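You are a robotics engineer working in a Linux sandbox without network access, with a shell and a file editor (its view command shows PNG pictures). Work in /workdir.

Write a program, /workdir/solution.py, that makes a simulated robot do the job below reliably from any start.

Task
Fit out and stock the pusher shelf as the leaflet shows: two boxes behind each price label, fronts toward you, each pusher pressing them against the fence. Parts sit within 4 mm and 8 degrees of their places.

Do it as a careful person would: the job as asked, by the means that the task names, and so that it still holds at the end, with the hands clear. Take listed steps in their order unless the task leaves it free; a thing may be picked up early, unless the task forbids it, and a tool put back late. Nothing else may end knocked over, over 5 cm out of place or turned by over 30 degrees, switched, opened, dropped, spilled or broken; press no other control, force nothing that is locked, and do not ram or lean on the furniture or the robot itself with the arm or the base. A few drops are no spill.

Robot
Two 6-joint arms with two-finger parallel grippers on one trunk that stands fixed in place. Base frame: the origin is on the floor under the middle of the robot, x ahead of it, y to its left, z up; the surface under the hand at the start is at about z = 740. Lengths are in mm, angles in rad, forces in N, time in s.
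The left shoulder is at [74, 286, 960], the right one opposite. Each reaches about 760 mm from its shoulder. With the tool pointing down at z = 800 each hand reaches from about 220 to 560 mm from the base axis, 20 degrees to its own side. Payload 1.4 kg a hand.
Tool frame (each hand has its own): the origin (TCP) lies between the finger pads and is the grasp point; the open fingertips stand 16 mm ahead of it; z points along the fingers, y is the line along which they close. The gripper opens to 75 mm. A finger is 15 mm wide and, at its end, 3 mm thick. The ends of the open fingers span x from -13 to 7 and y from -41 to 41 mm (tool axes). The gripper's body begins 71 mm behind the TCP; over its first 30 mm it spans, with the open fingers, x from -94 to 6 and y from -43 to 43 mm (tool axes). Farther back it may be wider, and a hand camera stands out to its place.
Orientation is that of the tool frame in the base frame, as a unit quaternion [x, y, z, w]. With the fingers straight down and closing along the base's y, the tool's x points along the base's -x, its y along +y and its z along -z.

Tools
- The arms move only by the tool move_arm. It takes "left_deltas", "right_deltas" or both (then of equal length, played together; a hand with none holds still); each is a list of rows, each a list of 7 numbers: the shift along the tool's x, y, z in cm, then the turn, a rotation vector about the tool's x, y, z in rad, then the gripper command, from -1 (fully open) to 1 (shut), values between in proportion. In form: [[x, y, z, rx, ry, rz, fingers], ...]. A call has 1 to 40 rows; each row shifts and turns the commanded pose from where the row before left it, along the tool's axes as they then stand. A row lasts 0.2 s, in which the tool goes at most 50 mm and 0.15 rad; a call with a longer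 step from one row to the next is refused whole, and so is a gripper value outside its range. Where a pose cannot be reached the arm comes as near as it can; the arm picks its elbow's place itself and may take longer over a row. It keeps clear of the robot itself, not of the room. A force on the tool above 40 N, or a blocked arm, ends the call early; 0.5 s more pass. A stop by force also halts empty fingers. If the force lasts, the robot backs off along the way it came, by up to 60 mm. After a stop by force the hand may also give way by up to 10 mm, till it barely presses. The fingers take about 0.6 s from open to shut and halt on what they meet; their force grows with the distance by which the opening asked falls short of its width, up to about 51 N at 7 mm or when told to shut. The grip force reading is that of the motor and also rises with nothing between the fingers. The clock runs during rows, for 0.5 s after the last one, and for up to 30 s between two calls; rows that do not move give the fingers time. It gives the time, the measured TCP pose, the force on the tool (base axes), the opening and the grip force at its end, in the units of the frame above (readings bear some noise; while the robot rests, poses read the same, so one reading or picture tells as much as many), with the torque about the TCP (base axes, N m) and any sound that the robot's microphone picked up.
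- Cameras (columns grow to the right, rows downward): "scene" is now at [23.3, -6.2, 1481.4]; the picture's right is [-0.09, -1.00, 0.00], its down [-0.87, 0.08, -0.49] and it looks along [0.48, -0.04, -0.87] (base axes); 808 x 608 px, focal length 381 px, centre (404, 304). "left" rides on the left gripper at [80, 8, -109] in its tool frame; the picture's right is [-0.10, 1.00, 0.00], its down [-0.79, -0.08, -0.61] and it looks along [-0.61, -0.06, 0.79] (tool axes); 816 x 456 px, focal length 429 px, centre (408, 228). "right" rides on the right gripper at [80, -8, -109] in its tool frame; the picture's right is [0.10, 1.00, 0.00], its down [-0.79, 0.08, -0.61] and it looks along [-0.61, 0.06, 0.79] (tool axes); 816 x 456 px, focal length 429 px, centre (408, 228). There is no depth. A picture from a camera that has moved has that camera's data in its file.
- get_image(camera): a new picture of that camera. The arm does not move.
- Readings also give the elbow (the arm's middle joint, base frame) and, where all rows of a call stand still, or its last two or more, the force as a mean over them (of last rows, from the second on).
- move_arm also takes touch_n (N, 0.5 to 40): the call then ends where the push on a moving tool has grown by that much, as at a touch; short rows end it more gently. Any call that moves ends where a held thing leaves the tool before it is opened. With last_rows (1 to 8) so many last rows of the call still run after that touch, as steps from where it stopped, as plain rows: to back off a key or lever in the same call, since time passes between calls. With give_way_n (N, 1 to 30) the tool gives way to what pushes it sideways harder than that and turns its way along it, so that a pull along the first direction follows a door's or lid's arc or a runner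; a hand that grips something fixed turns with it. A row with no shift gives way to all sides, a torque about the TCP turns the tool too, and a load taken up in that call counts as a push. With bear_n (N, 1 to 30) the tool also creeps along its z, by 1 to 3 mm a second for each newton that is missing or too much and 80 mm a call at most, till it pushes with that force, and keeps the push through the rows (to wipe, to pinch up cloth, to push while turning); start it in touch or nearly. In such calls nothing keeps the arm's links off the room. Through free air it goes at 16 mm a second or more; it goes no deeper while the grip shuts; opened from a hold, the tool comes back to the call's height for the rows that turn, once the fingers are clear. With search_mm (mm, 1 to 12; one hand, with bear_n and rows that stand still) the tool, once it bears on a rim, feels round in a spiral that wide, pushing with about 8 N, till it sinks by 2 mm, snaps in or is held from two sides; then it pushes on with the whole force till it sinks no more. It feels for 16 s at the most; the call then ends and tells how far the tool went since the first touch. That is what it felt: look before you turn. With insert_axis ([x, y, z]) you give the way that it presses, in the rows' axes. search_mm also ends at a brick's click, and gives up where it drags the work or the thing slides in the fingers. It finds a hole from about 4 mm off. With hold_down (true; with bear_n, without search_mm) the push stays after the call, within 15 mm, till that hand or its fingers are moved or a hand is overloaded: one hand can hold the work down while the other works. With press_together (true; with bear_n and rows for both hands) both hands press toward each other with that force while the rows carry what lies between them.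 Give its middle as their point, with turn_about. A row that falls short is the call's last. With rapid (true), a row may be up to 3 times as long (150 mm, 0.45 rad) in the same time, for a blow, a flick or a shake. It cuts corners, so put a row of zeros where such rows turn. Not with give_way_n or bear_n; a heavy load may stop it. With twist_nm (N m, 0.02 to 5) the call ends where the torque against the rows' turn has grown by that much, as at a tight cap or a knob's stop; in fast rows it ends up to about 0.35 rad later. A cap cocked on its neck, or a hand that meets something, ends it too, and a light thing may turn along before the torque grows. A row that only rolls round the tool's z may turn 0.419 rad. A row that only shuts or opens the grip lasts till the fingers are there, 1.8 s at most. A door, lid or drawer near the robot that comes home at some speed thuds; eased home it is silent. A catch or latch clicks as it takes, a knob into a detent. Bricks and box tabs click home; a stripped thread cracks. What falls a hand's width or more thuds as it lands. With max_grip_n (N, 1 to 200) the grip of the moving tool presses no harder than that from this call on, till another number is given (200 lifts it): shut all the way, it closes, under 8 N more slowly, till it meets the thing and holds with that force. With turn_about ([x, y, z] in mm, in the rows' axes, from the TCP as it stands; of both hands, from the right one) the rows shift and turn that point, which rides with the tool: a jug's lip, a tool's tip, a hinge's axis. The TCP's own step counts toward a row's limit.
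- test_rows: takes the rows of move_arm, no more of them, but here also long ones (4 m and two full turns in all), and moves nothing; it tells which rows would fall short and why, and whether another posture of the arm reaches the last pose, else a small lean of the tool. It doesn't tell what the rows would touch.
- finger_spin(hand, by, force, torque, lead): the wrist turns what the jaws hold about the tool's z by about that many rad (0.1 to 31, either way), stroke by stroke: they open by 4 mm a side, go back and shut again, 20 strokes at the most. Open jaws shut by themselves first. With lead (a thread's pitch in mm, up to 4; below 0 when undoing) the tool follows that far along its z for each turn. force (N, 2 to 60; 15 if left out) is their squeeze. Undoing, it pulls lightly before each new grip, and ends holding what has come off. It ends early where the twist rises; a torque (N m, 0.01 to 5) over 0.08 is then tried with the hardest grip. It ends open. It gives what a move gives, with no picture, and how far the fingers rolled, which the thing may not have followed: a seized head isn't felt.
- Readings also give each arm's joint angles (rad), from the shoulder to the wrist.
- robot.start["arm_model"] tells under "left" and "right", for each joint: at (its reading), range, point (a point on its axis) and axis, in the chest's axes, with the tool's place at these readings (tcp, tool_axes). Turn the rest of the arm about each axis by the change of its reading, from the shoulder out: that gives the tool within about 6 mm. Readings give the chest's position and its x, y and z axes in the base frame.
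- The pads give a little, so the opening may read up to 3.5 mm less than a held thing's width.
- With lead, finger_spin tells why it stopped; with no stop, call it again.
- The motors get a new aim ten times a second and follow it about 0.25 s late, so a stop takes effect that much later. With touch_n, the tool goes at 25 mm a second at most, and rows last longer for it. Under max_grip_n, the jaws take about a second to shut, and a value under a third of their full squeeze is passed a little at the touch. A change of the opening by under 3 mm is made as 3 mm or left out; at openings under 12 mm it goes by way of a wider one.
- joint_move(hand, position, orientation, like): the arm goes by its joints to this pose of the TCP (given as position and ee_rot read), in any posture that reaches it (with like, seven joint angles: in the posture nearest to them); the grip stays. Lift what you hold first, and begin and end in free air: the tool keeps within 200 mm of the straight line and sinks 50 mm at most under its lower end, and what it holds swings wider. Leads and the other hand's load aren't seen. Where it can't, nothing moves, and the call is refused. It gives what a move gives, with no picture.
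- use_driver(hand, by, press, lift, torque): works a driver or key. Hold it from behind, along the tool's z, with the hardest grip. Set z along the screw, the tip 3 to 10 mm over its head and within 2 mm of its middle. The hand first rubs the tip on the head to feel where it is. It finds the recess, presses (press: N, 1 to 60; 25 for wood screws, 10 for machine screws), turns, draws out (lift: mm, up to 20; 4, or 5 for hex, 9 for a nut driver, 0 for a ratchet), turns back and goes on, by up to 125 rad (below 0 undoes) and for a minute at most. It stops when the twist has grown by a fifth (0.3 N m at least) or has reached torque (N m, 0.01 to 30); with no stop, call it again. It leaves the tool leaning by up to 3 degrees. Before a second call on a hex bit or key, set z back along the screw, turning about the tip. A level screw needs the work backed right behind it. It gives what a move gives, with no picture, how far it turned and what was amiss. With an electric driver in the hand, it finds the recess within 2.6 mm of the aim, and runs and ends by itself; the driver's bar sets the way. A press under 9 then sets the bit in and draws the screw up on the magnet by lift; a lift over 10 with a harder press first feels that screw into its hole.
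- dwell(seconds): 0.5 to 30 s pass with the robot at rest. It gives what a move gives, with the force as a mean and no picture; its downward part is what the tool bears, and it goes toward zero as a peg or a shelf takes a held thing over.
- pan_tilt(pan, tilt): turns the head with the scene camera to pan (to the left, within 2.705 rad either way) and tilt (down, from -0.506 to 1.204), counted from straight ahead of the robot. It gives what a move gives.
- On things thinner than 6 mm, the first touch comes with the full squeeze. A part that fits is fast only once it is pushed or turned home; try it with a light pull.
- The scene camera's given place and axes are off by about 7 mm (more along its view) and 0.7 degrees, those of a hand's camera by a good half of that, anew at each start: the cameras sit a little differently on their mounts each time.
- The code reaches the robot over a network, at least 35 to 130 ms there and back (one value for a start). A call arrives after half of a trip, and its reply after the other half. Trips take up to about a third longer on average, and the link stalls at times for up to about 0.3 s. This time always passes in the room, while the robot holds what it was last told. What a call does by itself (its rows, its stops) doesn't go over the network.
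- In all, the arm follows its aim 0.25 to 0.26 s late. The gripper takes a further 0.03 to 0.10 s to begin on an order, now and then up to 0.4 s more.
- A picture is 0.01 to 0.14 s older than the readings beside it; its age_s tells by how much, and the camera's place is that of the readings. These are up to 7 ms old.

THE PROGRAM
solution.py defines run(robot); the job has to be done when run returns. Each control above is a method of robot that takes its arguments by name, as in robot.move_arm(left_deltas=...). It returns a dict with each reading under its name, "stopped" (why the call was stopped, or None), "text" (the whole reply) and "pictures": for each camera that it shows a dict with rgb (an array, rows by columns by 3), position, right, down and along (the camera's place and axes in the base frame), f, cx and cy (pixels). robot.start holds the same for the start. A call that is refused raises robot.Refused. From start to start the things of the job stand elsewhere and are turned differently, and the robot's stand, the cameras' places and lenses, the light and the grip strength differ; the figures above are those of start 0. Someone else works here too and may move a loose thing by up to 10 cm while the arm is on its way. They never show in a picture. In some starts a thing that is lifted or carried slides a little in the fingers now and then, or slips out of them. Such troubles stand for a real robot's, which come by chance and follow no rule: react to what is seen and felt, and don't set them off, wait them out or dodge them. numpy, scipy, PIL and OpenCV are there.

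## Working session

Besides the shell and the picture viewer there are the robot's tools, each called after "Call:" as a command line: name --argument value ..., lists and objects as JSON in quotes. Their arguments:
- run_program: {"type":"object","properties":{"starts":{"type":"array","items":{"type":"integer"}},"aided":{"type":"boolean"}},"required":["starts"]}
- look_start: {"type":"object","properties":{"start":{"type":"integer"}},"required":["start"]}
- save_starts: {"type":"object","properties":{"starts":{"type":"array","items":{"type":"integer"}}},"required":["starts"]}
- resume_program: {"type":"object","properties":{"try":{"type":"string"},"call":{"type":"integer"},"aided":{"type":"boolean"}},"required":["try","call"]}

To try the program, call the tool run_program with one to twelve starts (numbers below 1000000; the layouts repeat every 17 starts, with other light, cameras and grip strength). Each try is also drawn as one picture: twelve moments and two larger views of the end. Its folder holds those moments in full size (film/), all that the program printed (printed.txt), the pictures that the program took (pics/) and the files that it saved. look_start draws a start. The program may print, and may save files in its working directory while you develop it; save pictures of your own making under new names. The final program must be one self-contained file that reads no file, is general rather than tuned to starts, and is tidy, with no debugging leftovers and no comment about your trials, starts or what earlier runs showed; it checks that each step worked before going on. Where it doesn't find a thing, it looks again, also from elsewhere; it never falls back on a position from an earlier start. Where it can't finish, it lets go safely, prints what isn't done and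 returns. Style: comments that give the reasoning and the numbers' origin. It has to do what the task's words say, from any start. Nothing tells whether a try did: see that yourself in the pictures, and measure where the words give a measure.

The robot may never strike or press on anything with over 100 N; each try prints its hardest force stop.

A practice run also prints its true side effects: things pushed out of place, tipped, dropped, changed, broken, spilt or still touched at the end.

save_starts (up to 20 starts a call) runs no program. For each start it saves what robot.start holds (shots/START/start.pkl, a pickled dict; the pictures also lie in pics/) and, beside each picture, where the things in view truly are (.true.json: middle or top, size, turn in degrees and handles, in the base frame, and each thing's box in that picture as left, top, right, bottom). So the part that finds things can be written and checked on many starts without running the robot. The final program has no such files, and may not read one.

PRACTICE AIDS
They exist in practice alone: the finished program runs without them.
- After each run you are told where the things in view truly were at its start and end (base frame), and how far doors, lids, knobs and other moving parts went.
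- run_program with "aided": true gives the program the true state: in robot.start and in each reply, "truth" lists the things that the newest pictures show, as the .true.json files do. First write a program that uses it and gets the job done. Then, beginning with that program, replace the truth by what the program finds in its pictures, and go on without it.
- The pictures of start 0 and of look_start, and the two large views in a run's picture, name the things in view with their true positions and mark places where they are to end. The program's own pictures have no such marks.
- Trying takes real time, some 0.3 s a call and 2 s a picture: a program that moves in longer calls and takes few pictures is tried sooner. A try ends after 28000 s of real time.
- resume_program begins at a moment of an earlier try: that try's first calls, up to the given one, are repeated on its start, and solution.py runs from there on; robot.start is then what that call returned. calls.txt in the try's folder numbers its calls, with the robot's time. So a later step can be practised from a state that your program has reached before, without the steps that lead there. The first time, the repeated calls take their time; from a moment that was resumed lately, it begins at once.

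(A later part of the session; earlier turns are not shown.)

```bash
cd /workdir; cat src/a_geometry.py src/b_shapes.py
```

```text
"""Fit out and stock the pusher shelf.

The leaflet's steps: four dividers, the fence, the price strip, the pushers back until they lock,
a first row of boxes, a second row, and the pushers let forward against the boxes.

The parts fit with about 1 mm of play while the arms' readings are off by up to 10 mm and
6 degrees, so everything rests on matching the edges of known shapes in the pictures. The shelf
is the reference: each arm learns its own errors from looks at it.
Lengths are in mm. A pose is a 4x4 matrix; a twist is a shift followed by a rotation vector.
"""
import itertools

import cv2
import numpy as np
from scipy.spatial import ConvexHull
from scipy.spatial.transform import Rotation

DEG = np.pi / 180
TABLE = 740.0                                   # height of the table top
SIDE = {"left": 1, "right": -1}


# ------------------------------------------------------------------ poses

def pose(p=(0, 0, 0), R=np.eye(3)):
    p, R = np.asarray(p, float), np.asarray(R, float)
    T = np.zeros(np.broadcast_shapes(p.shape[:-1], R.shape[:-2]) + (4, 4))
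    T[..., :3, :3], T[..., :3, 3], T[..., 3, 3] = R, p, 1
    return T


def shift(x=0, y=0, z=0):
    return pose(np.stack(np.broadcast_arrays(x, y, z), -1))


def turn(axis, angle):
    """Rotation about x, y or z (0, 1, 2); the angle may be an array."""
    T = pose(np.zeros(np.shape(angle) + (3,)))
    i, j = (axis + 1) % 3, (axis + 2) % 3
    T[..., i, i] = T[..., j, j] = np.cos(angle)
    T[..., j, i], T[..., i, j] = np.sin(angle), -np.sin(angle)
    return T


def inv(T):
    R = np.swapaxes(T[..., :3, :3], -1, -2)
    return pose(-(R @ T[..., :3, 3:])[..., 0], R)


def put(T, points):
    return points @ T[:3, :3].T + T[:3, 3]


def twist(v):
    return pose(v[:3], Rotation.from_rotvec(v[3:]).as_matrix())


def untwist(T):
    return np.r_[T[:3, 3], Rotation.from_matrix(T[:3, :3]).as_rotvec()]


def blend(A, B, share):
    return A @ twist(untwist(inv(A) @ B) * share)


def spread(mm, degrees):
    """Covariance of a twist from its standard deviations."""
    return np.diag(np.r_[np.broadcast_to(mm, 3), np.broadcast_to(degrees, 3) * DEG] ** 2)


def standing(x, y, yaw, z=TABLE):
    return shift(x, y, z) @ turn(2, yaw)


def yaw_of(T):
    return np.arctan2(T[..., 1, 0], T[..., 0, 0])


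DOWN = turn(1, np.pi)                           # fingers down, closing along y


# ------------------------------------------------------------------ arm kinematics
# Link lengths and ranges are those of robot.start["arm_model"], without its locked third joint.

Q_LOW = np.array([-2.58, -1.535, 0.24, -1.535, 0.035, -2.059])   # the elbow is straight at 0.24
Q_HIGH = np.array([3.01, 2.059, 3.054, 1.535, 3.106, 2.059])
UPPER_ARM, FOREARM, ELBOW_BEND = 264.0, np.hypot(245, 60), np.arctan2(60, 245)
WRIST_DROP = 74.0
TCP = np.array([44.0, 0, 166.3])                # from the wrist's last two axes, in tool axes


def links(side, q):
    """Poses of shoulder, elbow, wrist and tool for the joint angles q."""
    q = np.moveaxis(np.asarray(q, float), -1, 0)
    shoulder = shift(60, 300 * side, 960) @ turn(2, -side * q[0]) @ shift(x=20) @ turn(1, q[1])
    elbow = shoulder @ shift(z=UPPER_ARM) @ turn(1, q[2] - np.pi / 2)
    wrist = elbow @ shift(245, 0, 60) @ turn(1, q[3] - np.pi / 2)
    tool = (wrist @ shift(z=-WRIST_DROP) @ turn(0, side * (q[4] - np.pi / 2))
            @ turn(2, side * q[5]) @ DOWN @ shift(*TCP))
    return shoulder, elbow, wrist, tool


def solve_joints(side, T):
    """Joint angles for tool poses, elbow up. Out of reach the elbow falls below its range."""
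    w = (T @ np.r_[-TCP, 1])[..., :3] - [60, 300 * side, 960]
    swing = np.arctan2(w[..., 1], w[..., 0])
    M = turn(2, -swing) @ T @ DOWN
    pitch = np.arctan2(M[..., 0, 2], M[..., 2, 2])
    r = np.hypot(w[..., 0], w[..., 1]) - 20 + WRIST_DROP * np.sin(pitch)
    z = w[..., 2] + WRIST_DROP * np.cos(pitch)
    d = np.hypot(r, z)
    inner = np.clip((UPPER_ARM ** 2 + FOREARM ** 2 - d * d) / (2 * UPPER_ARM * FOREARM), -1, 1)
    bend = np.pi - np.arccos(inner)
    lift = np.arctan2(r, z) - np.arctan2(FOREARM * np.sin(bend), UPPER_ARM + FOREARM * np.cos(bend))
    elbow = bend + ELBOW_BEND - np.maximum(d - UPPER_ARM - FOREARM, 0) / 100
    return np.stack([-side * swing, lift, elbow, pitch + np.pi - lift - elbow,
                     np.pi / 2 - side * np.arcsin(np.clip(M[..., 1, 2], -1, 1)),
                     side * np.arctan2(M[..., 1, 0], M[..., 1, 1])], -1)


def joint_room(q):
    """Angle left to the nearest joint limit. A nearly straight elbow steers badly."""
    room = np.minimum(q - Q_LOW, Q_HIGH - q)
    return np.minimum(room.min(-1), room[..., 2] - 0.25)


def gravity_torques(side, q, load):
    """Torques (N m) on the joints from estimated link masses and the load (kg) in the fingers."""
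    shoulder, elbow, wrist, tool = links(side, q)
    s, e, w, t = (T[..., :3, 3] for T in (shoulder, elbow, wrist, tool))
    hand = (tool @ [-40, 0, -110, 1])[..., :3]
    masses = [(1.2, (s + e) / 2), (1.0, (e + w) / 2), (0.4, w), (0.9, hand), (load, t)]
    pivot = (wrist @ [0, 0, -WRIST_DROP, 1])[..., :3]
    joints = [(s, shoulder[..., :3, 1]), (e, shoulder[..., :3, 1]), (w, shoulder[..., :3, 1]),
              (pivot, side * wrist[..., :3, 0])]
    torques = np.zeros(np.shape(q))
    for k, (point, axis) in enumerate(joints):
        lever = sum(m * (c - point) for m, c in masses[min(k, 3):])
        torques[..., k + 1] = 9.81e-3 * (lever[..., 0] * axis[..., 1] - lever[..., 1] * axis[..., 0])
    return torques


# ------------------------------------------------------------------ shapes

def block(x, y, z):
    return np.array(list(itertools.product(x, y, z)), float)


def across(outline, y):
    """Prism from an outline in x and z."""
    return np.array([(x, side, z) for x, z in outline for side in y], float)


class Shape:
    """A union of convex solids, each given by its corners. Faces of one tint that lie flush
    show no edge between them."""

    def __init__(self, solids, tints=None):
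        planes, first, edges, tint, count = [], [], [], [], 0
        for k, corners in enumerate(solids):
            faces = ConvexHull(corners).equations
            faces = faces[np.unique(faces.round(4) + 0.0, axis=0, return_index=True)[1]]
            on = (np.abs(corners @ faces[:, :3].T + faces[:, 3]) < 1e-3).astype(int)
            edges += list(np.argwhere(np.triu(on @ on.T >= 2, 1)) + count)
            first.append(len(planes))
            planes += list(faces)
            tint += [tints[k] if tints else 0] * len(faces)
            count += len(corners)
        self.solids, self.corners = solids, np.vstack(solids)
        self.planes, self.first, self.edges, self.tint = map(np.array, (planes, first, edges, tint))
        self.owner = np.searchsorted(self.first, np.arange(len(planes)), "right") - 1
        self.low, self.high = self.corners.min(0), self.corners.max(0)

    def hit(self, origin, rays):
        """How far along each ray the shape is met (inf: not at all), and on which face."""
        depth, face = np.full(len(rays), np.inf), np.zeros(len(rays), int)
        a, b = ((bound - origin) / (rays + 1e-12) for bound in (self.low - 1, self.high + 1))
        near = np.nonzero(np.minimum(a, b).max(1) < np.maximum(a, b).min(1))[0]
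        if len(near):
            slope = rays[near] @ self.planes[:, :3].T + 1e-12
            reach = -(self.planes[:, :3] @ origin + self.planes[:, 3]) / slope
            inward = np.where(slope < 0, reach, -np.inf)
            enter = np.maximum.reduceat(inward, self.first, 1)
            leave = np.minimum.reduceat(np.where(slope > 0, reach, np.inf), self.first, 1)
            enter[(enter > leave) | (enter < 0)] = np.inf
            depth[near] = enter.min(1)
            face[near] = np.where(self.owner == enter.argmin(1)[:, None], inward, -np.inf).argmax(1)
        return depth, face


# The kit's measures come from fitting these shapes to close pictures from all sides.
# Shelf axes: x away from the robot, y to the left, the origin on the table.
FLOOR, DECK = 10.0, 22.0                        # heights of the slots' floor and of the lanes
POCKET_X, POCKET_YS = 73.8, (163, 37, -89, -163)
FENCE_X, RIB_X = -19.2, -41.15
LANES = {"rose": 100, "tea": -26, "plaster": -126}   # as the price labels read from the left
PUSHER_FACE, PUSHER_TOP, PUSHER_TRAVEL = -10.0, 93.7, 135.0


def shelf_shape():
    wide, high = (-179.6, 179.6), (FLOOR, DECK)
    solids = [block((-48.2, 167), wide, (0, FLOOR)),
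              block((RIB_X - 1.2, RIB_X + 1.2), (-160, 160), (FLOOR, 26.5))]
    solids += [block(x, wide, high) for x in ((-31.4, -26.3), (-12.1, -8.8), (156.4, 167))]
    solids += [block((-26.3, -12.1), (170.6 * s, 179.6 * s), high) for s in (-1, 1)]
    rims = [wide[1]] + [y + 9.3 * s for y in POCKET_YS for s in (1, -1)] + [wide[0]]
    solids += [block((-8.8, 156.4), rims[k:k + 2], high) for k in range(0, 10, 2)]
    tracks = [block((-7, 153.7), (y - 5.9, y + 5.9), (DECK - 1, DECK + 0.05)) for y in LANES.values()]
    return Shape(solids + tracks, [0] * len(solids) + [1] * 3)


def pusher_shape():
    angles = (np.arange(8) + 0.5) * np.pi / 4
    spring = across(np.c_[7.8 + 12.1 * np.cos(angles), 39.5 + 12.1 * np.sin(angles)], (-10, 10))
    return Shape([block((PUSHER_FACE, -5.3), (-21.4, 21.4), (23, PUSHER_TOP)),
                  block((-5.3, 23.7), (-15.9, 15.9), (23, 26.8)), spring], [0, 0, 1])


def slab(length, thickness, z):
    return block((-length / 2, length / 2), (-thickness / 2, thickness / 2), z)


# Loose things stand on z = 0 with their length along x; a printed front faces their -y.
SHAPES = {
    "shelf": shelf_shape(),
    "pusher": pusher_shape(),
    "divider": Shape([slab(163, 16, (0, 12)),
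                      across([(-80, 12), (80, 12), (80, 50), (66, 66), (-66, 66), (-80, 50)],
                             (-1.45, 1.45))]),
    "fence": Shape([slab(340, 12, (0, 12)), slab(340, 3.6, (12, 46))]),
    "strip": Shape([slab(328, 10.8, (0, 30))]),
    "rose": Shape([slab(118, 42, (0, 82))]),
    "tea": Shape([slab(118, 42, (0, 82))]),
    "plaster": Shape([slab(66, 40, (0, 90))]),
}

# Sections of a finger from the tip up: z, x range, y range outward from the pad's tip.
FINGER = [(14.8, (-5.6, 6.5), (0, 2.8)), (-12.1, (-29.3, 6.6), (0.8, 7.5)),
          (-48, (-52, 6.8), (1.9, 22.3)), (-63, (-92, 6.8), (2.3, 22.5))]


def finger_solids(opening):
    solids = []
    for s in (-1, 1):
        rings = [block(x, s * (opening / 2 + np.array(y)), [z]) for z, x, y in FINGER]
        solids += [np.vstack(rings[k:k + 2]) for k in range(3)]
    return solids


def hand_solids(opening):
    """Fingers, their slides, the gripper's body, its motor and the camera on its stick."""
    half = opening / 2 + 23
    return finger_solids(opening) + [
        block((-94, 7), (-half, half), (-72, -54)), block((-94, 6), (-43, 43), (-101, -71)),
        block((-78, -10), (-34, 34), (-170, -101)), block((-10, 75), (-14, 14), (-128, -112)),
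        block((68, 108), (-24, 24), (-140, -98))]


class Thing:
    """A shape at a pose T. C is the covariance of a twist in its own axes; None: it is fixed."""

    def __init__(self, kind, T, C=None, shape=None):
        self.kind, self.T, self.C, self.shape = kind, T, C, shape or SHAPES[kind]
```

```bash
cd /workdir; cat src/c_vision.py
```

```text
# ------------------------------------------------------------------ matching edges in pictures

class View:
    """A picture, its camera's pose T with covariance C, and a mask of what the robot hides."""

    def __init__(self, picture):
        self.rgb = picture["rgb"]
        self.image = cv2.GaussianBlur(self.rgb.astype(np.float32), (0, 0), 0.6)
        self.f, self.centre = picture["f"], np.array([picture["cx"], picture["cy"]]) - 0.5
        u, _, v = np.linalg.svd(np.array([picture[k] for k in ("right", "down", "along")]).T)
        self.given = pose(picture["position"], u @ v)
        self.T, self.C = self.given, spread(6, 0.6)
        self.size = np.array(self.rgb.shape[1::-1])
        self.hidden = np.zeros(self.rgb.shape[:2], bool)

    def pixels(self, points):
        P = put(inv(self.T), points)
        return self.centre + self.f * P[..., :2] / np.maximum(P[..., 2:], 1)

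    def rays(self, uv):
        return np.c_[(uv - self.centre) / self.f, np.ones(len(uv))] @ self.T[:3, :3].T

    def on_level(self, uv, z):
        rays = self.rays(uv)
        return self.T[:3, 3] + rays * ((z - self.T[2, 3]) / np.minimum(rays[:, 2:], -1e-3))

    def shows(self, uv):
        ok = (uv > 4).all(-1) & (uv < self.size - 5).all(-1)
        ok[ok] = ~self.hidden[uv[ok][:, 1].astype(int), uv[ok][:, 0].astype(int)]
        return ok

    def colours(self, uv):
        flat = uv.reshape(-1, 2).astype(np.float32)
        grid = np.resize(flat, (len(flat) // 1024 + 1, 1024, 2))   # remap limits its map's sides
        found = cv2.remap(self.image, grid, None, cv2.INTER_CUBIC, borderMode=cv2.BORDER_REPLICATE)
        return found.reshape(-1, 3)[:len(flat)].reshape(uv.shape[:-1] + (3,))

    def cover(self, solids, margin=0):
        """Mask of the pixels that convex solids (corners in base axes) cover."""
        mask = np.zeros(self.hidden.shape, np.uint8)
        for corners in solids:
            P = put(inv(self.T), corners)
            front, back = P[P[:, 2] >= 8], P[P[:, 2] < 8]
            if len(front):
                share = (front[:, None, 2:] - 8) / (front[:, None, 2:] - back[:, 2:])
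                P = np.vstack([front, (front[:, None] + share * (back - front[:, None])).reshape(-1, 3)])
                uv = self.centre + self.f * P[:, :2] / P[:, 2:]
                cv2.fillConvexPoly(mask, cv2.convexHull(uv.round().astype(np.int32)), 1)
        return cv2.dilate(mask, np.ones((2 * margin + 1,) * 2)) > 0

    def cast(self, uv, things):
        """Depth, surface normal and surface number of what each pixel shows."""
        rays = self.rays(uv)
        depth, normal, surface = np.full(len(uv), 1e5), np.zeros((len(uv), 3)), np.full(len(uv), -1)
        for k, thing in enumerate(things):
            R = thing.T[:3, :3]
            d, face = thing.shape.hit((self.T[:3, 3] - thing.T[:3, 3]) @ R, rays @ R)
            m = d < depth
            depth[m], normal[m] = d[m], thing.shape.planes[face[m], :3] @ R.T
            surface[m] = 2 * k + thing.shape.tint[face[m]]
        return depth, normal, surface

    def edges(self, thing, things, gap=6):
        """Points on the visible edges of a thing: edge number, place in the thing's axes,
        pixel, and the edge's normal in the picture (pointing outward on the outline)."""
        A, B = (thing.shape.corners[thing.shape.edges[:, k]] for k in (0, 1))
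        M = inv(self.T) @ thing.T
        scale = self.f / np.maximum(put(M, (A + B) / 2)[:, 2], 100)
        count = np.clip(np.linalg.norm(B - A, axis=1) * scale / gap + 0.5, 0, 200).astype(int)
        edge = np.repeat(np.arange(len(count)), count)
        share = (np.arange(len(edge)) - np.repeat(np.cumsum(count) - count, count) + 0.5) / count[edge]
        X = A[edge] + (B - A)[edge] * share[:, None]
        P, along = put(M, X), (B - A)[edge] @ M[:3, :3].T
        z = np.maximum(P[:, 2:], 1)
        uv = self.centre + self.f * P[:, :2] / z
        tangent = along[:, :2] - P[:, :2] / z * along[:, 2:]
        length = np.linalg.norm(tangent, axis=1, keepdims=True) + 1e-9
        n = tangent[:, ::-1] * [-1, 1] / length
        ok = (z[:, 0] > 30) & self.shows(uv) & ((length * self.f / z)[:, 0] > 4)
        edge, X, z, uv, n = edge[ok], X[ok], z[ok, 0], uv[ok], n[ok]
        # An edge shows where the rays just beside it meet different surfaces, one of them at it.
        (d1, n1, s1), (d2, n2, s2) = (self.cast(uv + k * n, things) for k in (-0.03, 0.03))
        ok = np.abs(np.minimum(d1, d2) - z) < 0.6 + 0.002 * z
        ok &= (s1 != s2) | ((n1 * n2).sum(1) < 0.95) | (np.abs(d1 - d2) > 4)
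        n = n * np.where(d1 > d2, -1, 1)[:, None]
        twins = np.unique(np.c_[uv[ok] / 2, 2 * n[ok] ** 2].round(), axis=0, return_index=True)[1]
        ok = np.nonzero(ok)[0][np.sort(twins)]
        return edge[ok], X[ok], uv[ok], n[ok], np.abs(d1 - d2)[ok] > 1e4

    def steps(self, uv, n, reach):
        """Brightness steps along each normal: their offsets, and strengths from 0 to 1."""
        k = np.arange(-reach - 1.5, reach + 1.6, 0.5)
        line = uv[:, None] + k[:, None] * n[:, None]
        beside = (n[:, ::-1] * [1, -1])[:, None]
        profile = sum(self.colours(line + a * beside) for a in (-3, -1.5, 0, 1.5, 3)) / 5
        slope = np.sqrt(((profile[:, 2:] - profile[:, :-2]) ** 2).mean(2))
        a, b, c = slope[:, :-2], slope[:, 1:-1], slope[:, 2:]
        peak = (b > a) & (b >= c) & (b > 1.5)       # grain alone gives steps of about 1
        offset = k[2:-2] + 0.25 * peak * (a - c) / np.minimum(a - 2 * b + c, -1e-6)
        return offset, peak * b / (b + 5)

    def edge_field(self, blur):
        """Per pixel, the doubled direction of the brightness slope, saturating with its size."""
        root = np.sqrt(np.maximum(self.image, 0))
        gx, gy = (cv2.Sobel(root, cv2.CV_32F, *order) / 8 for order in ((1, 0), (0, 1)))
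        xx, yy, xy = ((a * b).mean(2) for a, b in ((gx, gx), (gy, gy), (gx, gy)))
        field = np.dstack([xx - yy, 2 * xy]) / (xx + yy + 0.2 ** 2)[..., None]
        field[self.hidden] = 0
        return cv2.GaussianBlur(field, (0, 0), blur)


def doubled(n):
    return np.stack([n[..., 0] ** 2 - n[..., 1] ** 2, 2 * n[..., 0] * n[..., 1]], -1)


def fit(view, used, things, widths=(2.5, 1.5, 1, 0.7), outline_only=False):
    """Move the camera and the loose things among `used`, as far as their covariances allow, until
    their edges lie on the picture's. Each round looks for steps within a narrower width (pixels).
    Updates poses and covariances; returns for each thing how well its edges match (0 to 1) and
    how many points of them show."""
    free = [view] + [t for t in used if t.C is not None]
    starts, size = [b.T for b in free], 6 * len(free)
    prior = np.zeros((size, size))
    for k, b in enumerate(free):
        prior[6 * k:6 * k + 6, 6 * k:6 * k + 6] = np.linalg.inv(b.C + spread(1e-3, 1e-4))
    for width in widths:
        parts = []
        for k, thing in enumerate(used):
            edge, X, uv, n, outline = view.edges(thing, things)
            if outline_only:
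                edge, X, uv, n = edge[outline], X[outline], uv[outline], n[outline]
            M = inv(view.T) @ thing.T
            P = put(M, X)
            slope = view.f / P[:, 2:] * np.c_[n, -(n * P[:, :2]).sum(1) / P[:, 2]]
            J = np.zeros((len(X), size))
            J[:, :6] = -np.c_[slope, np.cross(P, slope)]
            if thing.C is not None:
                at, own = 6 * free.index(thing), slope @ M[:3, :3]
                J[:, at:at + 6] = np.c_[own, np.cross(X, own)]
            # Points on one edge share their errors, so a long edge counts less than its points.
            parts.append((J, uv, n, 1 / (2 + np.bincount(edge)[edge] / 10), np.full(len(X), k)))
        J, uv, n, trust, owner = (np.concatenate(column) for column in zip(*parts))
        offset, strength = view.steps(uv, n, int(2 * width + 2))
        moved = np.concatenate([untwist(inv(T) @ b.T) for T, b in zip(starts, free)])
        x, each = np.zeros(size), np.arange(len(J))
        for _ in range(5):
            match = strength * np.exp(-0.5 * ((offset - (J @ x)[:, None]) / width) ** 2)
            best = match.argmax(1)
            weighted = J.T * (match[each, best] * trust / width ** 2)
            H = weighted @ J + prior
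            x = np.linalg.solve(H, weighted @ offset[each, best] - prior @ moved)
        for k, b in enumerate(free):
            b.T = b.T @ twist(x[6 * k:6 * k + 6])
    C = np.linalg.inv(H)
    for k, b in enumerate(free):
        b.C = C[6 * k:6 * k + 6, 6 * k:6 * k + 6]
    counts = np.bincount(owner, minlength=len(used))
    return np.bincount(owner, match[each, best], len(used)) / np.maximum(counts, 1), counts


def aim_camera(view, used, things, reach, rolls, tries=5):
    """Fit a camera whose pose is too uncertain for `fit` alone: slide the expected edges over the
    picture by up to `reach` pixels at several rolls, and refine the best few places."""
    found = [view.edges(t, things, 12) for t in used]
    X = np.vstack([put(t.T, f[1]) for t, f in zip(used, found)])
    direction = doubled(np.vstack([f[3] for f in found]))
    if len(X) < 10:
        return 0.0
    T0, C0, pad = view.T, view.C, reach + 80
    field = np.pad(view.edge_field(2.5), ((pad, pad), (pad, pad), (0, 0)))
    depth, places = np.median(put(inv(T0), X)[:, 2]), []
    for roll in rolls:
        view.T = T0 @ turn(2, roll * DEG)
        at = view.pixels(X).round().astype(int).clip(-70, view.size + 70) + pad
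        score = sum(field[v - reach:v + reach + 1:3, u - reach:u + reach + 1:3] @ d
                    for (u, v), d in zip(at, direction)).astype(np.float32)
        for j, i in np.argwhere(score == cv2.dilate(score, np.ones((3, 3)))):
            du, dv = (3 * i - reach) / view.f, (3 * j - reach) / view.f
            # The camera is off both in place and in direction; let each explain a part.
            step = np.r_[-0.3 * depth * du, -0.3 * depth * dv, 0, 0.65 * dv, -0.65 * du, 0]
            places.append((score[j, i], view.T @ twist(step)))
    results = []
    for _, T in sorted(places, key=lambda p: -p[0])[:tries]:
        view.T, view.C = T, C0
        match, counts = fit(view, used, things, (5, 3, 2, 1.2, 0.7))
        results.append((match @ counts / max(counts.sum(), len(X)), view.T))
    match, view.T = max(results, key=lambda r: r[0])
    view.C = C0
    return match
```

```bash
cd /workdir; cat src/d_arm.py
```

```text
# ------------------------------------------------------------------ the arms

class Trouble(Exception):
    """A step went wrong in a way that a fresh look and another try may mend."""


class Arm:
    """One arm, steered by its true poses. Its errors are learnt with a Kalman filter: the seat of
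    its base (6 numbers), joint offsets (6), sag per torque (6) and the camera's seat (6)."""

    SAG = np.array([0, 0.06, 0.12, 1.0, 1.0, 0]) * DEG          # usual values, per N m
    SCATTER = spread(0.5, 0.15)                                 # what the model leaves unexplained

    def __init__(self, robot, name):
        self.robot, self.name, self.side = robot, name, SIDE[name]
        self.held, self.grip, self.load = None, None, 0.0       # thing, its pose in the tool, kg
        self.x = np.r_[np.zeros(12), self.SAG, np.zeros(6)]
        self.P = np.diag(np.r_[[8] * 3, [0.7 * DEG] * 3, np.array([1, 1, 1, 3, 3, 3]) * DEG,
                               0.7 * self.SAG + 1e-5, 3, 3, 5, [0.3 * DEG] * 3] ** 2)
        self.take(robot.start)
        self.fingers = 1 - self.opening / 37.5
        self.mount = inv(self.read) @ View(robot.start["pictures"][name]).given

    def take(self, reply):
        """Note the readings. The joint angles tell the tool's turn more finely than ee_rot."""
        angles = np.delete(reply[self.name + "_joint angles"], 2)
        self.read = pose(reply[self.name + "_position"], links(self.side, angles)[3][:3, :3])
        self.q = solve_joints(self.side, self.read)
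        self.opening = reply[self.name + "_gripper_width"]
        self.force = np.array(reply[self.name + "_contact_force"])
        self.text, self.stopped = reply["text"], reply["stopped"]

    def base(self, x):
        seat = shift(60, 300 * self.side, 900)
        return seat @ twist(x[:6]) @ inv(seat)

    def joint_errors(self, q, x):
        return x[6:12] + x[12:18] * gravity_torques(self.side, q, self.load)

    def true_links(self, q, x=None):
        x = self.x if x is None else x
        return [self.base(x) @ T for T in links(self.side, q + self.joint_errors(q, x))]

    @property
    def T(self):
        """The tool's true pose."""
        return self.true_links(self.q)[3]

    @property
    def camera_seat(self):
        return self.mount @ twist(self.x[18:])

    def joints_for(self, T):
        """The readings at which the tool is truly at T."""
        q = solve_joints(self.side, inv(self.base(self.x)) @ T)
        return q - self.joint_errors(q - self.x[6:12], self.x)

    def room(self, T):
        return joint_room(self.joints_for(T))

    def solids(self):
        """Rough hulls of the whole arm, for masking it in pictures."""
        *joints, tool = self.true_links(self.q)
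        ball = block(*[(-48, 48)] * 3)
        balls = [put(T, ball) for T in joints + [tool @ shift(*-TCP)]]
        return ([np.vstack(balls[k:k + 2]) for k in range(3)]
                + [put(tool, s) for s in hand_solids(self.opening)])

    # ---- learning

    def camera_model(self, q):
        """The camera's true pose at these readings, and its slopes by the error numbers."""
        def camera(x):
            return self.true_links(q, x)[3] @ self.mount @ twist(x[18:])
        T = camera(self.x)
        return T, np.array([untwist(inv(T) @ camera(self.x + d)) for d in 1e-5 * np.eye(24)]).T * 1e5

    def look(self):
        """A hand picture, placed by what is known of the arm."""
        view = View(self.robot.get_image(camera=self.name)["pictures"][self.name])
        view.q = solve_joints(self.side, view.given @ inv(self.mount))
        view.T, slopes = self.camera_model(view.q)
        view.C = slopes @ self.P @ slopes.T + self.SCATTER
        view.expected = view.T, view.C
        tool = view.T @ inv(self.camera_seat)
        view.hidden = view.cover([put(tool, s) for s in hand_solids(self.opening)[:8]], 4)
        return view

    def learn(self, view):
        """Take over what a fit against the shelf has told about the camera's pose."""
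        T0, C0 = view.expected
        gain = self.P @ self.camera_model(view.q)[1].T @ np.linalg.inv(C0)
        self.x = self.x + gain @ untwist(inv(T0) @ view.T)
        self.P = self.P - gain @ (C0 - view.C) @ gain.T

    def find_fingers(self):
        """Learn the camera's seat from the fingers' outline. Returns how well that matched."""
        view = self.look()
        view.hidden[:] = False
        view.hidden[335:] = True                # below this row the slides join the outline
        # The fingers are the darkest thing in sight; clipping the rest removes its edges.
        view.T = self.camera_seat
        inside = view.cover(finger_solids(self.opening)) & ~view.hidden
        view.image = np.minimum(view.image, 1.7 * np.percentile(view.image[inside], 60))
        fingers = Thing("fingers", pose(), shape=Shape(finger_solids(self.opening)))
        T0, view.C = view.T, self.P[18:, 18:].copy()
        C0 = view.C
        for widths in ((20, 14, 10, 7, 5, 3), (2, 1.2, 0.7)):
            # Wide rounds only bring the outline near; the covariance must not hold them back.
            view.C = C0 * (25 if widths[0] > 2 else 1)
            match = fit(view, [fingers], [fingers], widths, outline_only=True)[0][0]
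        if match > 0.45:
            C = view.C + spread(0.2, 0.05)
            gain = self.P[:, 18:] @ np.linalg.inv(C0)
            self.x = self.x + gain @ untwist(inv(T0) @ view.T)
            self.P = self.P - gain @ (C0 - C) @ gain.T
        return match

    # ---- moving

    def rows_through(self, readings, step):
        """Rows from the present reading through others, at most `step` mm each."""
        rows, at = [], self.read
        for T in readings:
            v = untwist(inv(at) @ T)
            n = int(max(np.linalg.norm(v[:3]) / step, np.linalg.norm(v[3:]) / 0.14)) + 1
            for k in range(n):
                along = twist(v * k / n)[:3, :3].T @ v[:3]
                rows.append([*(along / n / 10), *(v[3:] / n), self.fingers])
            at = T
        return rows

    def play(self, rows, **options):
        rows = [[float(number) for number in row] for row in rows]
        for k in range(0, len(rows), 40):
            self.take(self.robot.move_arm(**{self.name + "_deltas": rows[k:k + 40]}, **options))
            if self.held is not None:
                self.held.T = self.T @ self.grip
            if self.stopped:
                break
        return self.stopped

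    def still(self, count=1):
        return [[0, 0, 0, 0, 0, 0, self.fingers]] * count

    def move(self, *poses, step=30, **options):
        """Straight moves through true poses. Returns why it stopped early, or None."""
        readings = [links(self.side, self.joints_for(T))[3] for T in poses]
        return self.play(self.rows_through(readings, step), **options)

    def swing(self, *postures):
        """Move evenly in the joints, which stays within their ranges."""
        readings, q = [], self.q
        for goal in postures:
            between = q + (goal - q) * np.linspace(0, 1, 60)[:, None]
            T = links(self.side, between)[3]
            steps = [untwist(d) for d in inv(T[:-1]) @ T[1:]]
            rows = sum(max(np.linalg.norm(v[:3]) / 42, np.linalg.norm(v[3:]) / 0.125) for v in steps)
            n = int(rows) + 1
            readings += list(links(self.side, q + (goal - q) * np.arange(1, n + 1)[:, None] / n)[3])
            q = goal
        return self.play(self.rows_through(readings, 49))

    def miss(self, T):
        """How far the tool is from T: mm and degrees."""
        v = untwist(inv(self.T) @ T)
        return np.linalg.norm(v[:3]), np.linalg.norm(v[3:]) / DEG

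    def settle(self, T, mm=0.7, degrees=0.3, tries=4):
        """Friction leaves the tool short of its command; add the rest until it is there."""
        for _ in range(tries):
            if np.all(np.less(self.miss(T), (mm, degrees))) or self.move(T):
                break

    def open_to(self, width, **options):
        self.fingers = float(np.clip(1 - width / 37.5, -1, 1))
        return self.play(self.still(2), **options)
```

View /workdir/start0/pics/000_scene.png

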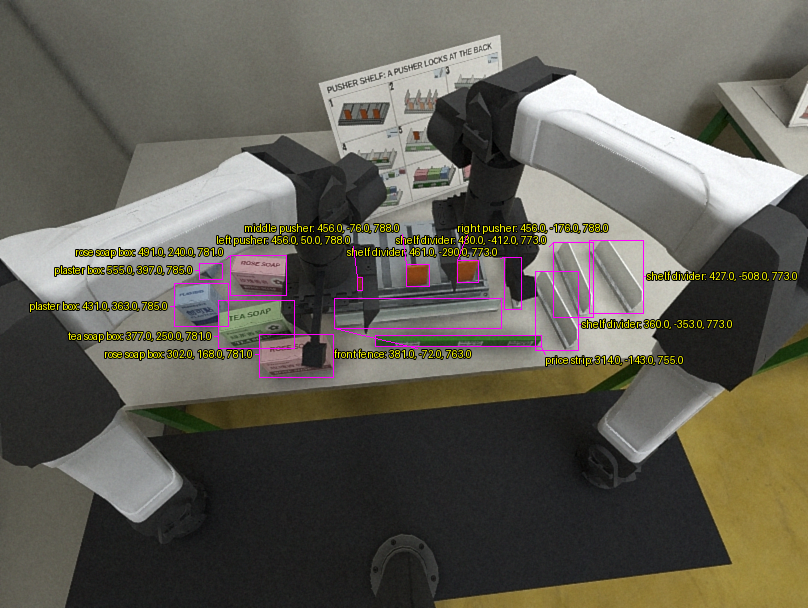

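```bash
cd /workdir; cat solution.py; cat dev/base1.py; cat dev/mont.py dev/zoom.py; cat /tmp/tab.py; python3 -c "
import json;print(json.dumps(json.load(open('shots/0/pics/000_scene.true.json')))[:3500])"; ls shots/0 shots/0/pics runs/004_start13 pics
```

```text
import numpy as np
from scipy.spatial.transform import Rotation as Rot
np.set_printoptions(precision=2, suppress=True, linewidth=200)
DOWN=np.array([[-1.,0,0],[0,1,0],[0,0,-1]])
def rx(a): c,s=np.cos(a),np.sin(a); return np.array([[1,0,0],[0,c,-s],[0,s,c]])
def ry(a): c,s=np.cos(a),np.sin(a); return np.array([[c,0,s],[0,1,0],[-s,0,c]])
def rz(a): c,s=np.cos(a),np.sin(a); return np.array([[c,-s,0],[s,c,0],[0,0,1]])
D=np.pi/180
def Rx(a): return rx(a*D)
def Ry(a): return ry(a*D)
def Rz(a): return rz(a*D)
SIDE={'left':1,'right':-1}
TOOL=np.array([44.,0,166.3])
LO=np.array([-2.58,-1.535,0.035,-1.535,0.035,-2.059]);HI=np.array([3.01,2.059,3.054,1.535,3.106,2.059])
def fk(h,q):
    s=SIDE[h]; A=rz(-s*q[0]); P=ry(q[1]+q[2]+q[3]-np.pi)
    R=A@P@rx(s*(q[4]-np.pi/2))@rz(s*q[5])@DOWN
    w=np.array([20.,0,0])+ry(q[1])@[0,0,264]+ry(q[1]+q[2]-np.pi/2)@[245,0,60]+P@[0,0,-74]
    return np.array([60,300*s,960])+A@w+R@TOOL,R
def ik(h,p,R):
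    s=SIDE[h]; w=p-R@TOOL-[60,300*s,960]; a=np.arctan2(w[1],w[0])
    M=rz(-a)@R@DOWN
    t6=np.arcsin(np.clip(-M[1,2],-1,1)); pit=np.arctan2(M[0,2],M[2,2]); t7=np.arctan2(M[1,0],M[1,1])
    r=np.hypot(w[0],w[1])-20+74*np.sin(pit); z=w[2]+74*np.cos(pit)
    L1,L2=264.,np.hypot(245,60); d=np.hypot(r,z)
    if d>=L1+L2 or d<20: return None
    q2=np.arctan2(r,z)-np.arccos((L1*L1+d*d-L2*L2)/(2*L1*d))
    bend=np.pi-np.arccos((L1*L1+L2*L2-d*d)/(2*L1*L2)); q4=bend+np.arctan2(60,245)
    return np.array([-s*a,q2,q4,pit+np.pi-q2-q4,np.pi/2+s*t6,s*t7])
def margin(h,p,R):
    q=ik(h,p,R)
    if q is None: return -1
    return min((q-LO).min(),(HI-q).min(),q[2]-0.45)
def q6(r,h): return np.array(r[h+'_joint angles'])[[0,1,3,4,5,6]]
import pickle, time
from PIL import Image
class B:
    def __init__(s,robot):
        s.r=robot; s.last=robot.start; s.log=[]
        s.cmd={h:s.pose(h) for h in('left','right')}
        s.g={h:1-2*min(75,s.last[h+'_gripper_width'])/75 for h in SIDE}
    def pose(s,h):
        return np.array(s.last[h+'_position'],float),Rot.from_quat(s.last[h+'_ee_rot']).as_matrix()
    def rows(s,h,p,R,g,step=40,astep=0.12,frm=None):
        p0,R0=frm or s.cmd[h]
        rv=Rot.from_matrix(R0.T@R).as_rotvec()
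        n=int(max(1,np.ceil(np.linalg.norm(p-p0)/step),np.ceil(np.linalg.norm(rv)/astep)))
        out=[]
        for i in range(n):
            Ri=R0@Rot.from_rotvec(rv*i/n).as_matrix()
            out.append([*(Ri.T@(p-p0)/n/10),*(rv/n),g])
        return [[float(x) for x in r] for r in out]
    def rep(s,h,tag=''):
        p,R=s.cmd[h]; q,Q=s.pose(h); L=s.last
        ex=[l for l in L['text'].split('\n') if not l.startswith(('left_','right_','chest','head','clock','left joints','right joints'))]
        print(tag,h[0],p.round(1),'err',(q-p).round(1),np.degrees(Rot.from_matrix(Q@R.T).as_rotvec()).round(1),'F',L[h+'_contact_force'],'w',L[h+'_gripper_width'],L[h+'_grip_force'],L['stopped'],ex,'t',L['clock'])
    def go(s,h,p,R,g=None,step=40,hold=0,quiet=False,**kw):
        p=np.array(p,float)
        if g is not None: s.g[h]=g
        rows=s.rows(h,p,R,s.g[h],step)+[[0,0,0,0,0,0,s.g[h]]]*hold
        s.last=s.r.move_arm(**{h+'_deltas':rows},**kw)
        s.cmd[h]=(p,R)
        if not quiet: s.rep(h)
        if s.last['stopped'] or np.linalg.norm(s.pose(h)[0]-p)>15: s.cmd[h]=s.pose(h)
        return s.last
    def jgo(s,h,p,R,quiet=False):
        "joint-space path in rows"
        q0=ik(h,*s.cmd[h]); q1=ik(h,np.array(p,float),R); rows=[]
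        n=int(np.ceil(np.abs(q1-q0).sum()/0.1))+1; frm=s.cmd[h]
        for i in range(1,n+1):
            t=fk(h,q0+(q1-q0)*i/n); rows+=s.rows(h,*t,s.g[h],48,0.145,frm); frm=t
        for i in range(0,len(rows),40): s.last=s.r.move_arm(**{h+'_deltas':rows[i:i+40]})
        s.cmd[h]=(np.array(p,float),R)
        if not quiet or s.last['stopped']: s.rep(h)
        if s.last['stopped'] or np.linalg.norm(s.pose(h)[0]-p)>15: s.cmd[h]=s.pose(h)
    def pic(s,c,name,n=1):
        r=s.r.get_image(camera=c); P=dict(r['pictures'][c])
        if n>1: P['rgb']=np.mean([P['rgb']]+[s.r.get_image(camera=c)['pictures'][c]['rgb'] for i in range(n-1)],0).round().astype(np.uint8)
        s.log.append(dict(name=name,cam=c,pic=P,truth=r.get('truth'),state={k:v for k,v in s.last.items() if k not in('pictures','truth','text')},cmd=dict(s.cmd)))
        return P
    def save(s):
        pickle.dump(s.log,open('log.pkl','wb'))
CAMP={'left':np.array([80,8,-109.]),'right':np.array([80,-8,-109.])}
def look_pose(h,target,yaw,tilt,dist,roll=0,row=110):
    R=Rz(yaw)@Ry(-tilt)@Rx(roll)@DOWN; sd=SIDE[h]
    al=np.array([-0.61,-0.06*sd,0.79]);dn=np.array([-0.79,-0.08*sd,-0.61])
    ray=al+dn*(row-228)/429; ray/=np.linalg.norm(ray)
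    return np.array(target,float)-R@(CAMP[h]+dist*ray),R
def run(robot):
    b=B(robot)
    b.go('left',[250,480,1020],Rz(45)@DOWN)
    b.go('right',[250,-480,1020],Rz(-45)@DOWN)
    p,R=look_pose('left',[330,-150,960],-90,45,300,row=90); print(p,margin('left',p,R))
    b.jgo('left',p,R)
    for yaw in (0,-80,90):
        Rr=Rz(yaw)@DOWN; pr=np.array([330,-150,1110])+Rr@TOOL
        b.jgo('right',pr,Rr); b.pic('left',f'yaw{yaw}')
    b.save()
import pickle, time
from PIL import Image
class B:
    def __init__(s,robot):
        s.r=robot; s.last=robot.start; s.log=[]
        s.cmd={h:s.pose(h) for h in('left','right')}
        s.g={h:1-2*min(75,s.last[h+'_gripper_width'])/75 for h in SIDE}
    def pose(s,h):
        return np.array(s.last[h+'_position'],float),Rot.from_quat(s.last[h+'_ee_rot']).as_matrix()
    def rows(s,h,p,R,g,step=40,astep=0.12,frm=None):
        p0,R0=frm or s.cmd[h]
        rv=Rot.from_matrix(R0.T@R).as_rotvec()
        n=int(max(1,np.ceil(np.linalg.norm(p-p0)/step),np.ceil(np.linalg.norm(rv)/astep)))
        out=[]
        for i in range(n):
            Ri=R0@Rot.from_rotvec(rv*i/n).as_matrix()
            out.append([*(Ri.T@(p-p0)/n/10),*(rv/n),g])
        return [[float(x) for x in r] for r in out]
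    def rep(s,h,tag=''):
        p,R=s.cmd[h]; q,Q=s.pose(h); L=s.last
        ex=[l for l in L['text'].split('\n') if not l.startswith(('left_','right_','chest','head','clock','left joints','right joints'))]
        print(tag,h[0],p.round(1),'err',(q-p).round(1),np.degrees(Rot.from_matrix(Q@R.T).as_rotvec()).round(1),'F',L[h+'_contact_force'],'w',L[h+'_gripper_width'],L[h+'_grip_force'],L['stopped'],ex,'t',L['clock'])
    def go(s,h,p,R,g=None,step=40,hold=0,quiet=False,**kw):
        p=np.array(p,float)
        if g is not None: s.g[h]=g
        rows=s.rows(h,p,R,s.g[h],step)+[[0,0,0,0,0,0,s.g[h]]]*hold
        s.last=s.r.move_arm(**{h+'_deltas':rows},**kw)
        s.cmd[h]=(p,R)
        if not quiet: s.rep(h)
        if s.last['stopped'] or np.linalg.norm(s.pose(h)[0]-p)>15: s.cmd[h]=s.pose(h)
        return s.last
    def jgo(s,h,p,R,quiet=False):
        "joint-space path in rows"
        q0=ik(h,*s.cmd[h]); q1=ik(h,np.array(p,float),R); rows=[]
        n=int(np.ceil(np.abs(q1-q0).sum()/0.1))+1; frm=s.cmd[h]
        for i in range(1,n+1):
            t=fk(h,q0+(q1-q0)*i/n); rows+=s.rows(h,*t,s.g[h],48,0.145,frm); frm=t
        for i in range(0,len(rows),40): s.last=s.r.move_arm(**{h+'_deltas':rows[i:i+40]})
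        s.cmd[h]=(np.array(p,float),R)
        if not quiet or s.last['stopped']: s.rep(h)
        if s.last['stopped'] or np.linalg.norm(s.pose(h)[0]-p)>15: s.cmd[h]=s.pose(h)
    def pic(s,c,name,n=1):
        r=s.r.get_image(camera=c); P=dict(r['pictures'][c])
        if n>1: P['rgb']=np.mean([P['rgb']]+[s.r.get_image(camera=c)['pictures'][c]['rgb'] for i in range(n-1)],0).round().astype(np.uint8)
        s.log.append(dict(name=name,cam=c,pic=P,truth=r.get('truth'),state={k:v for k,v in s.last.items() if k not in('pictures','truth','text')},cmd=dict(s.cmd)))
        return P
    def save(s):
        pickle.dump(s.log,open('log.pkl','wb'))
CAMP={'left':np.array([80,8,-109.]),'right':np.array([80,-8,-109.])}
def look_pose(h,target,yaw,tilt,dist,roll=0,row=110):
    R=Rz(yaw)@Ry(-tilt)@Rx(roll)@DOWN; sd=SIDE[h]
    al=np.array([-0.61,-0.06*sd,0.79]);dn=np.array([-0.79,-0.08*sd,-0.61])
    ray=al+dn*(row-228)/429; ray/=np.linalg.norm(ray)
    return np.array(target,float)-R@(CAMP[h]+dist*ray),R
import pickle,sys,numpy as np
from PIL import Image,ImageDraw
def mont(ims,out='/tmp/a.png',cols=3,scale=1.0,labels=None):
    ims=[Image.fromarray(i) if isinstance(i,np.ndarray) else i for i in ims]
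    ims=[i.resize((int(i.width*scale),int(i.height*scale)),Image.LANCZOS) for i in ims]
    w=max(i.width for i in ims);h=max(i.height for i in ims)
    W=Image.new('RGB',(w*min(cols,len(ims)),h*((len(ims)+cols-1)//cols)))
    for k,i in enumerate(ims):
        W.paste(i,((k%cols)*w,(k//cols)*h))
        if labels: ImageDraw.Draw(W).text(((k%cols)*w+3,(k//cols)*h+3),str(labels[k]),fill=(255,255,0))
    W.save(out)
import pickle,sys,numpy as np,cv2
from PIL import Image,ImageDraw
from mont import mont
def zoom(rgb,box,k,grid=True,stretch=True):
    x0,y0,x1,y1=box
    a=rgb[y0:y1,x0:x1].astype(np.float32)
    if stretch:
        lo,hi=np.percentile(a,[0.3,99.9]); a=np.clip((a-lo)/(hi-lo),0,1)*255
    im=Image.fromarray(cv2.resize(a,None,fx=k,fy=k,interpolation=cv2.INTER_CUBIC).clip(0,255).astype(np.uint8))
    d=ImageDraw.Draw(im)
    if grid:
        for x in range(-(-x0//20)*20,x1,20): d.line([((x-x0+.5)*k,0),((x-x0+.5)*k,8)],fill=(255,0,0)); d.text(((x-x0+.5)*k+2,8),str(x),fill=(255,0,0))
        for y in range(-(-y0//20)*20,y1,20): d.line([(0,(y-y0+.5)*k),(8,(y-y0+.5)*k)],fill=(255,0,0)); d.text((10,(y-y0+.5)*k-4),str(y),fill=(255,0,0))
    return im
import json,glob,pickle
for s in range(17):
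    th={}
    for c in ['scene','left','right']:
        for t in json.load(open(f'shots/{s}/pics/000_{c}.true.json'))['things']:
            th[(t['name'],tuple(t['centre']))]=t
    d=pickle.load(open(f'shots/{s}/start.pkl','rb'))
    print('--',s,d['left_position'],d['right_position'],d['head pan, tilt'],d['chest position'],[ (c,p['f']) for c,p in d['pictures'].items()], d['pictures']['scene']['position'])
    for k in sorted(th):
        t=th[k]; print('  ',k[0],[int(x) for x in k[1]],t.get('size',''),t.get('yaw',''),t.get('axis',''))
{"time_s": 0.0, "things": [{"name": "shelf divider", "centre": [461.0, -290.0, 773.0], "size": [16.0, 163.0, 66.0], "yaw": -95.0, "tilt": 0, "foot_top_z": [740.0, 806.0], "box": [504, 257, 521, 309]}, {"name": "shelf divider", "centre": [360.0, -353.0, 773.0], "size": [16.0, 163.0, 66.0], "yaw": -80.0, "tilt": 0, "foot_top_z": [740.0, 806.0], "box": [535, 271, 578, 350]}, {"name": "shelf divider", "centre": [430.0, -412.0, 773.0], "size": [16.0, 163.0, 66.0], "yaw": -87.0, "tilt": 0, "foot_top_z": [740.0, 806.0], "box": [553, 242, 593, 317]}, {"name": "shelf divider", "centre": [427.0, -508.0, 773.0], "size": [16.0, 163.0, 66.0], "yaw": -80.0, "tilt": 0, "foot_top_z": [740.0, 806.0], "box": [589, 240, 643, 313]}, {"name": "front fence", "centre": [381.0, -72.0, 763.0], "size": [340.0, 12.0, 46.0], "yaw": -89.0, "tilt": 0, "foot_top_z": [740.0, 786.0], "box": [334, 298, 501, 328]}, {"name": "rose soap box", "centre": [302.0, 168.0, 781.0], "size": [118.0, 42.0, 82.0], "yaw": -88.0, "tilt": 0, "foot_top_z": [740.0, 822.0], "box": [259, 334, 333, 377]}, {"name": "rose soap box", "centre": [491.0, 240.0, 781.0], "size": [118.0, 42.0, 82.0], "yaw": -101.0, "tilt": 0, "foot_top_z": [740.0, 822.0], "box": [230, 255, 286, 295]}, {"name": "tea soap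 box", "centre": [377.0, 250.0, 781.0], "size": [118.0, 42.0, 82.0], "yaw": -82.0, "tilt": 0, "foot_top_z": [740.0, 822.0], "box": [218, 300, 294, 348]}, {"name": "tea soap box", "centre": [641.0, 254.0, 781.0], "size": [118.0, 42.0, 82.0], "yaw": 92.0, "tilt": 0, "foot_top_z": [740.0, 822.0]}, {"name": "plaster box", "centre": [431.0, 363.0, 785.0], "size": [66.0, 40.0, 90.0], "yaw": -84.0, "tilt": 0, "foot_top_z": [740.0, 830.0], "box": [174, 283, 228, 326]}, {"name": "plaster box", "centre": [555.0, 397.0, 785.0], "size": [66.0, 40.0, 90.0], "yaw": -116.0, "tilt": 0, "foot_top_z": [740.0, 830.0], "box": [199, 263, 222, 279]}, {"name": "price strip", "centre": [314.0, -143.0, 755.0], "size": [328.0, 11.0, 30.0], "yaw": -95.0, "tilt": 0, "foot_top_z": [740.0, 770.0], "box": [375, 335, 541, 346]}, {"name": "left pusher", "centre": [456.0, 50.0, 788.0], "handles": [[449.0, 50.0, 823.0]], "moves": "slides", "axis": [1.0, 0.0, 0.0], "now": -0.0, "shut_open": [0.0, 135.0], "box": [357, 277, 362, 290]}, {"name": "right pusher", "centre": [456.0, -176.0, 788.0], "handles": [[448.0, -176.0, 823.0]], "moves": "slides", "axis": [1.0, 0.0, 0.0], "now": -0.0, "shut_open": [0.0, 135.0], "box": [457, 260, 478, 282]}, {"name": "middle pusher", "centre": [456.0, -76.0, 788.0], "handles": [[448.0, -76.0, 823.0]], "moves": "slides", "axis": [1.0, 0.0, 0.0], "now": -0.0, "shut_open": [0.0, 135.0], "box": [406, 264, 429, 286]}]}
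pics:

runs/004_start13:
calls.txt
film
film.png
log.pkl
pics
printed.txt
solution.py

shots/0:
pics
start.pkl

shots/0/pics:
000_left.json
000_left.png
000_left.true.json
000_right.json
000_right.png
000_right.true.json
000_scene.json
000_scene.png
000_scene.true.json
```

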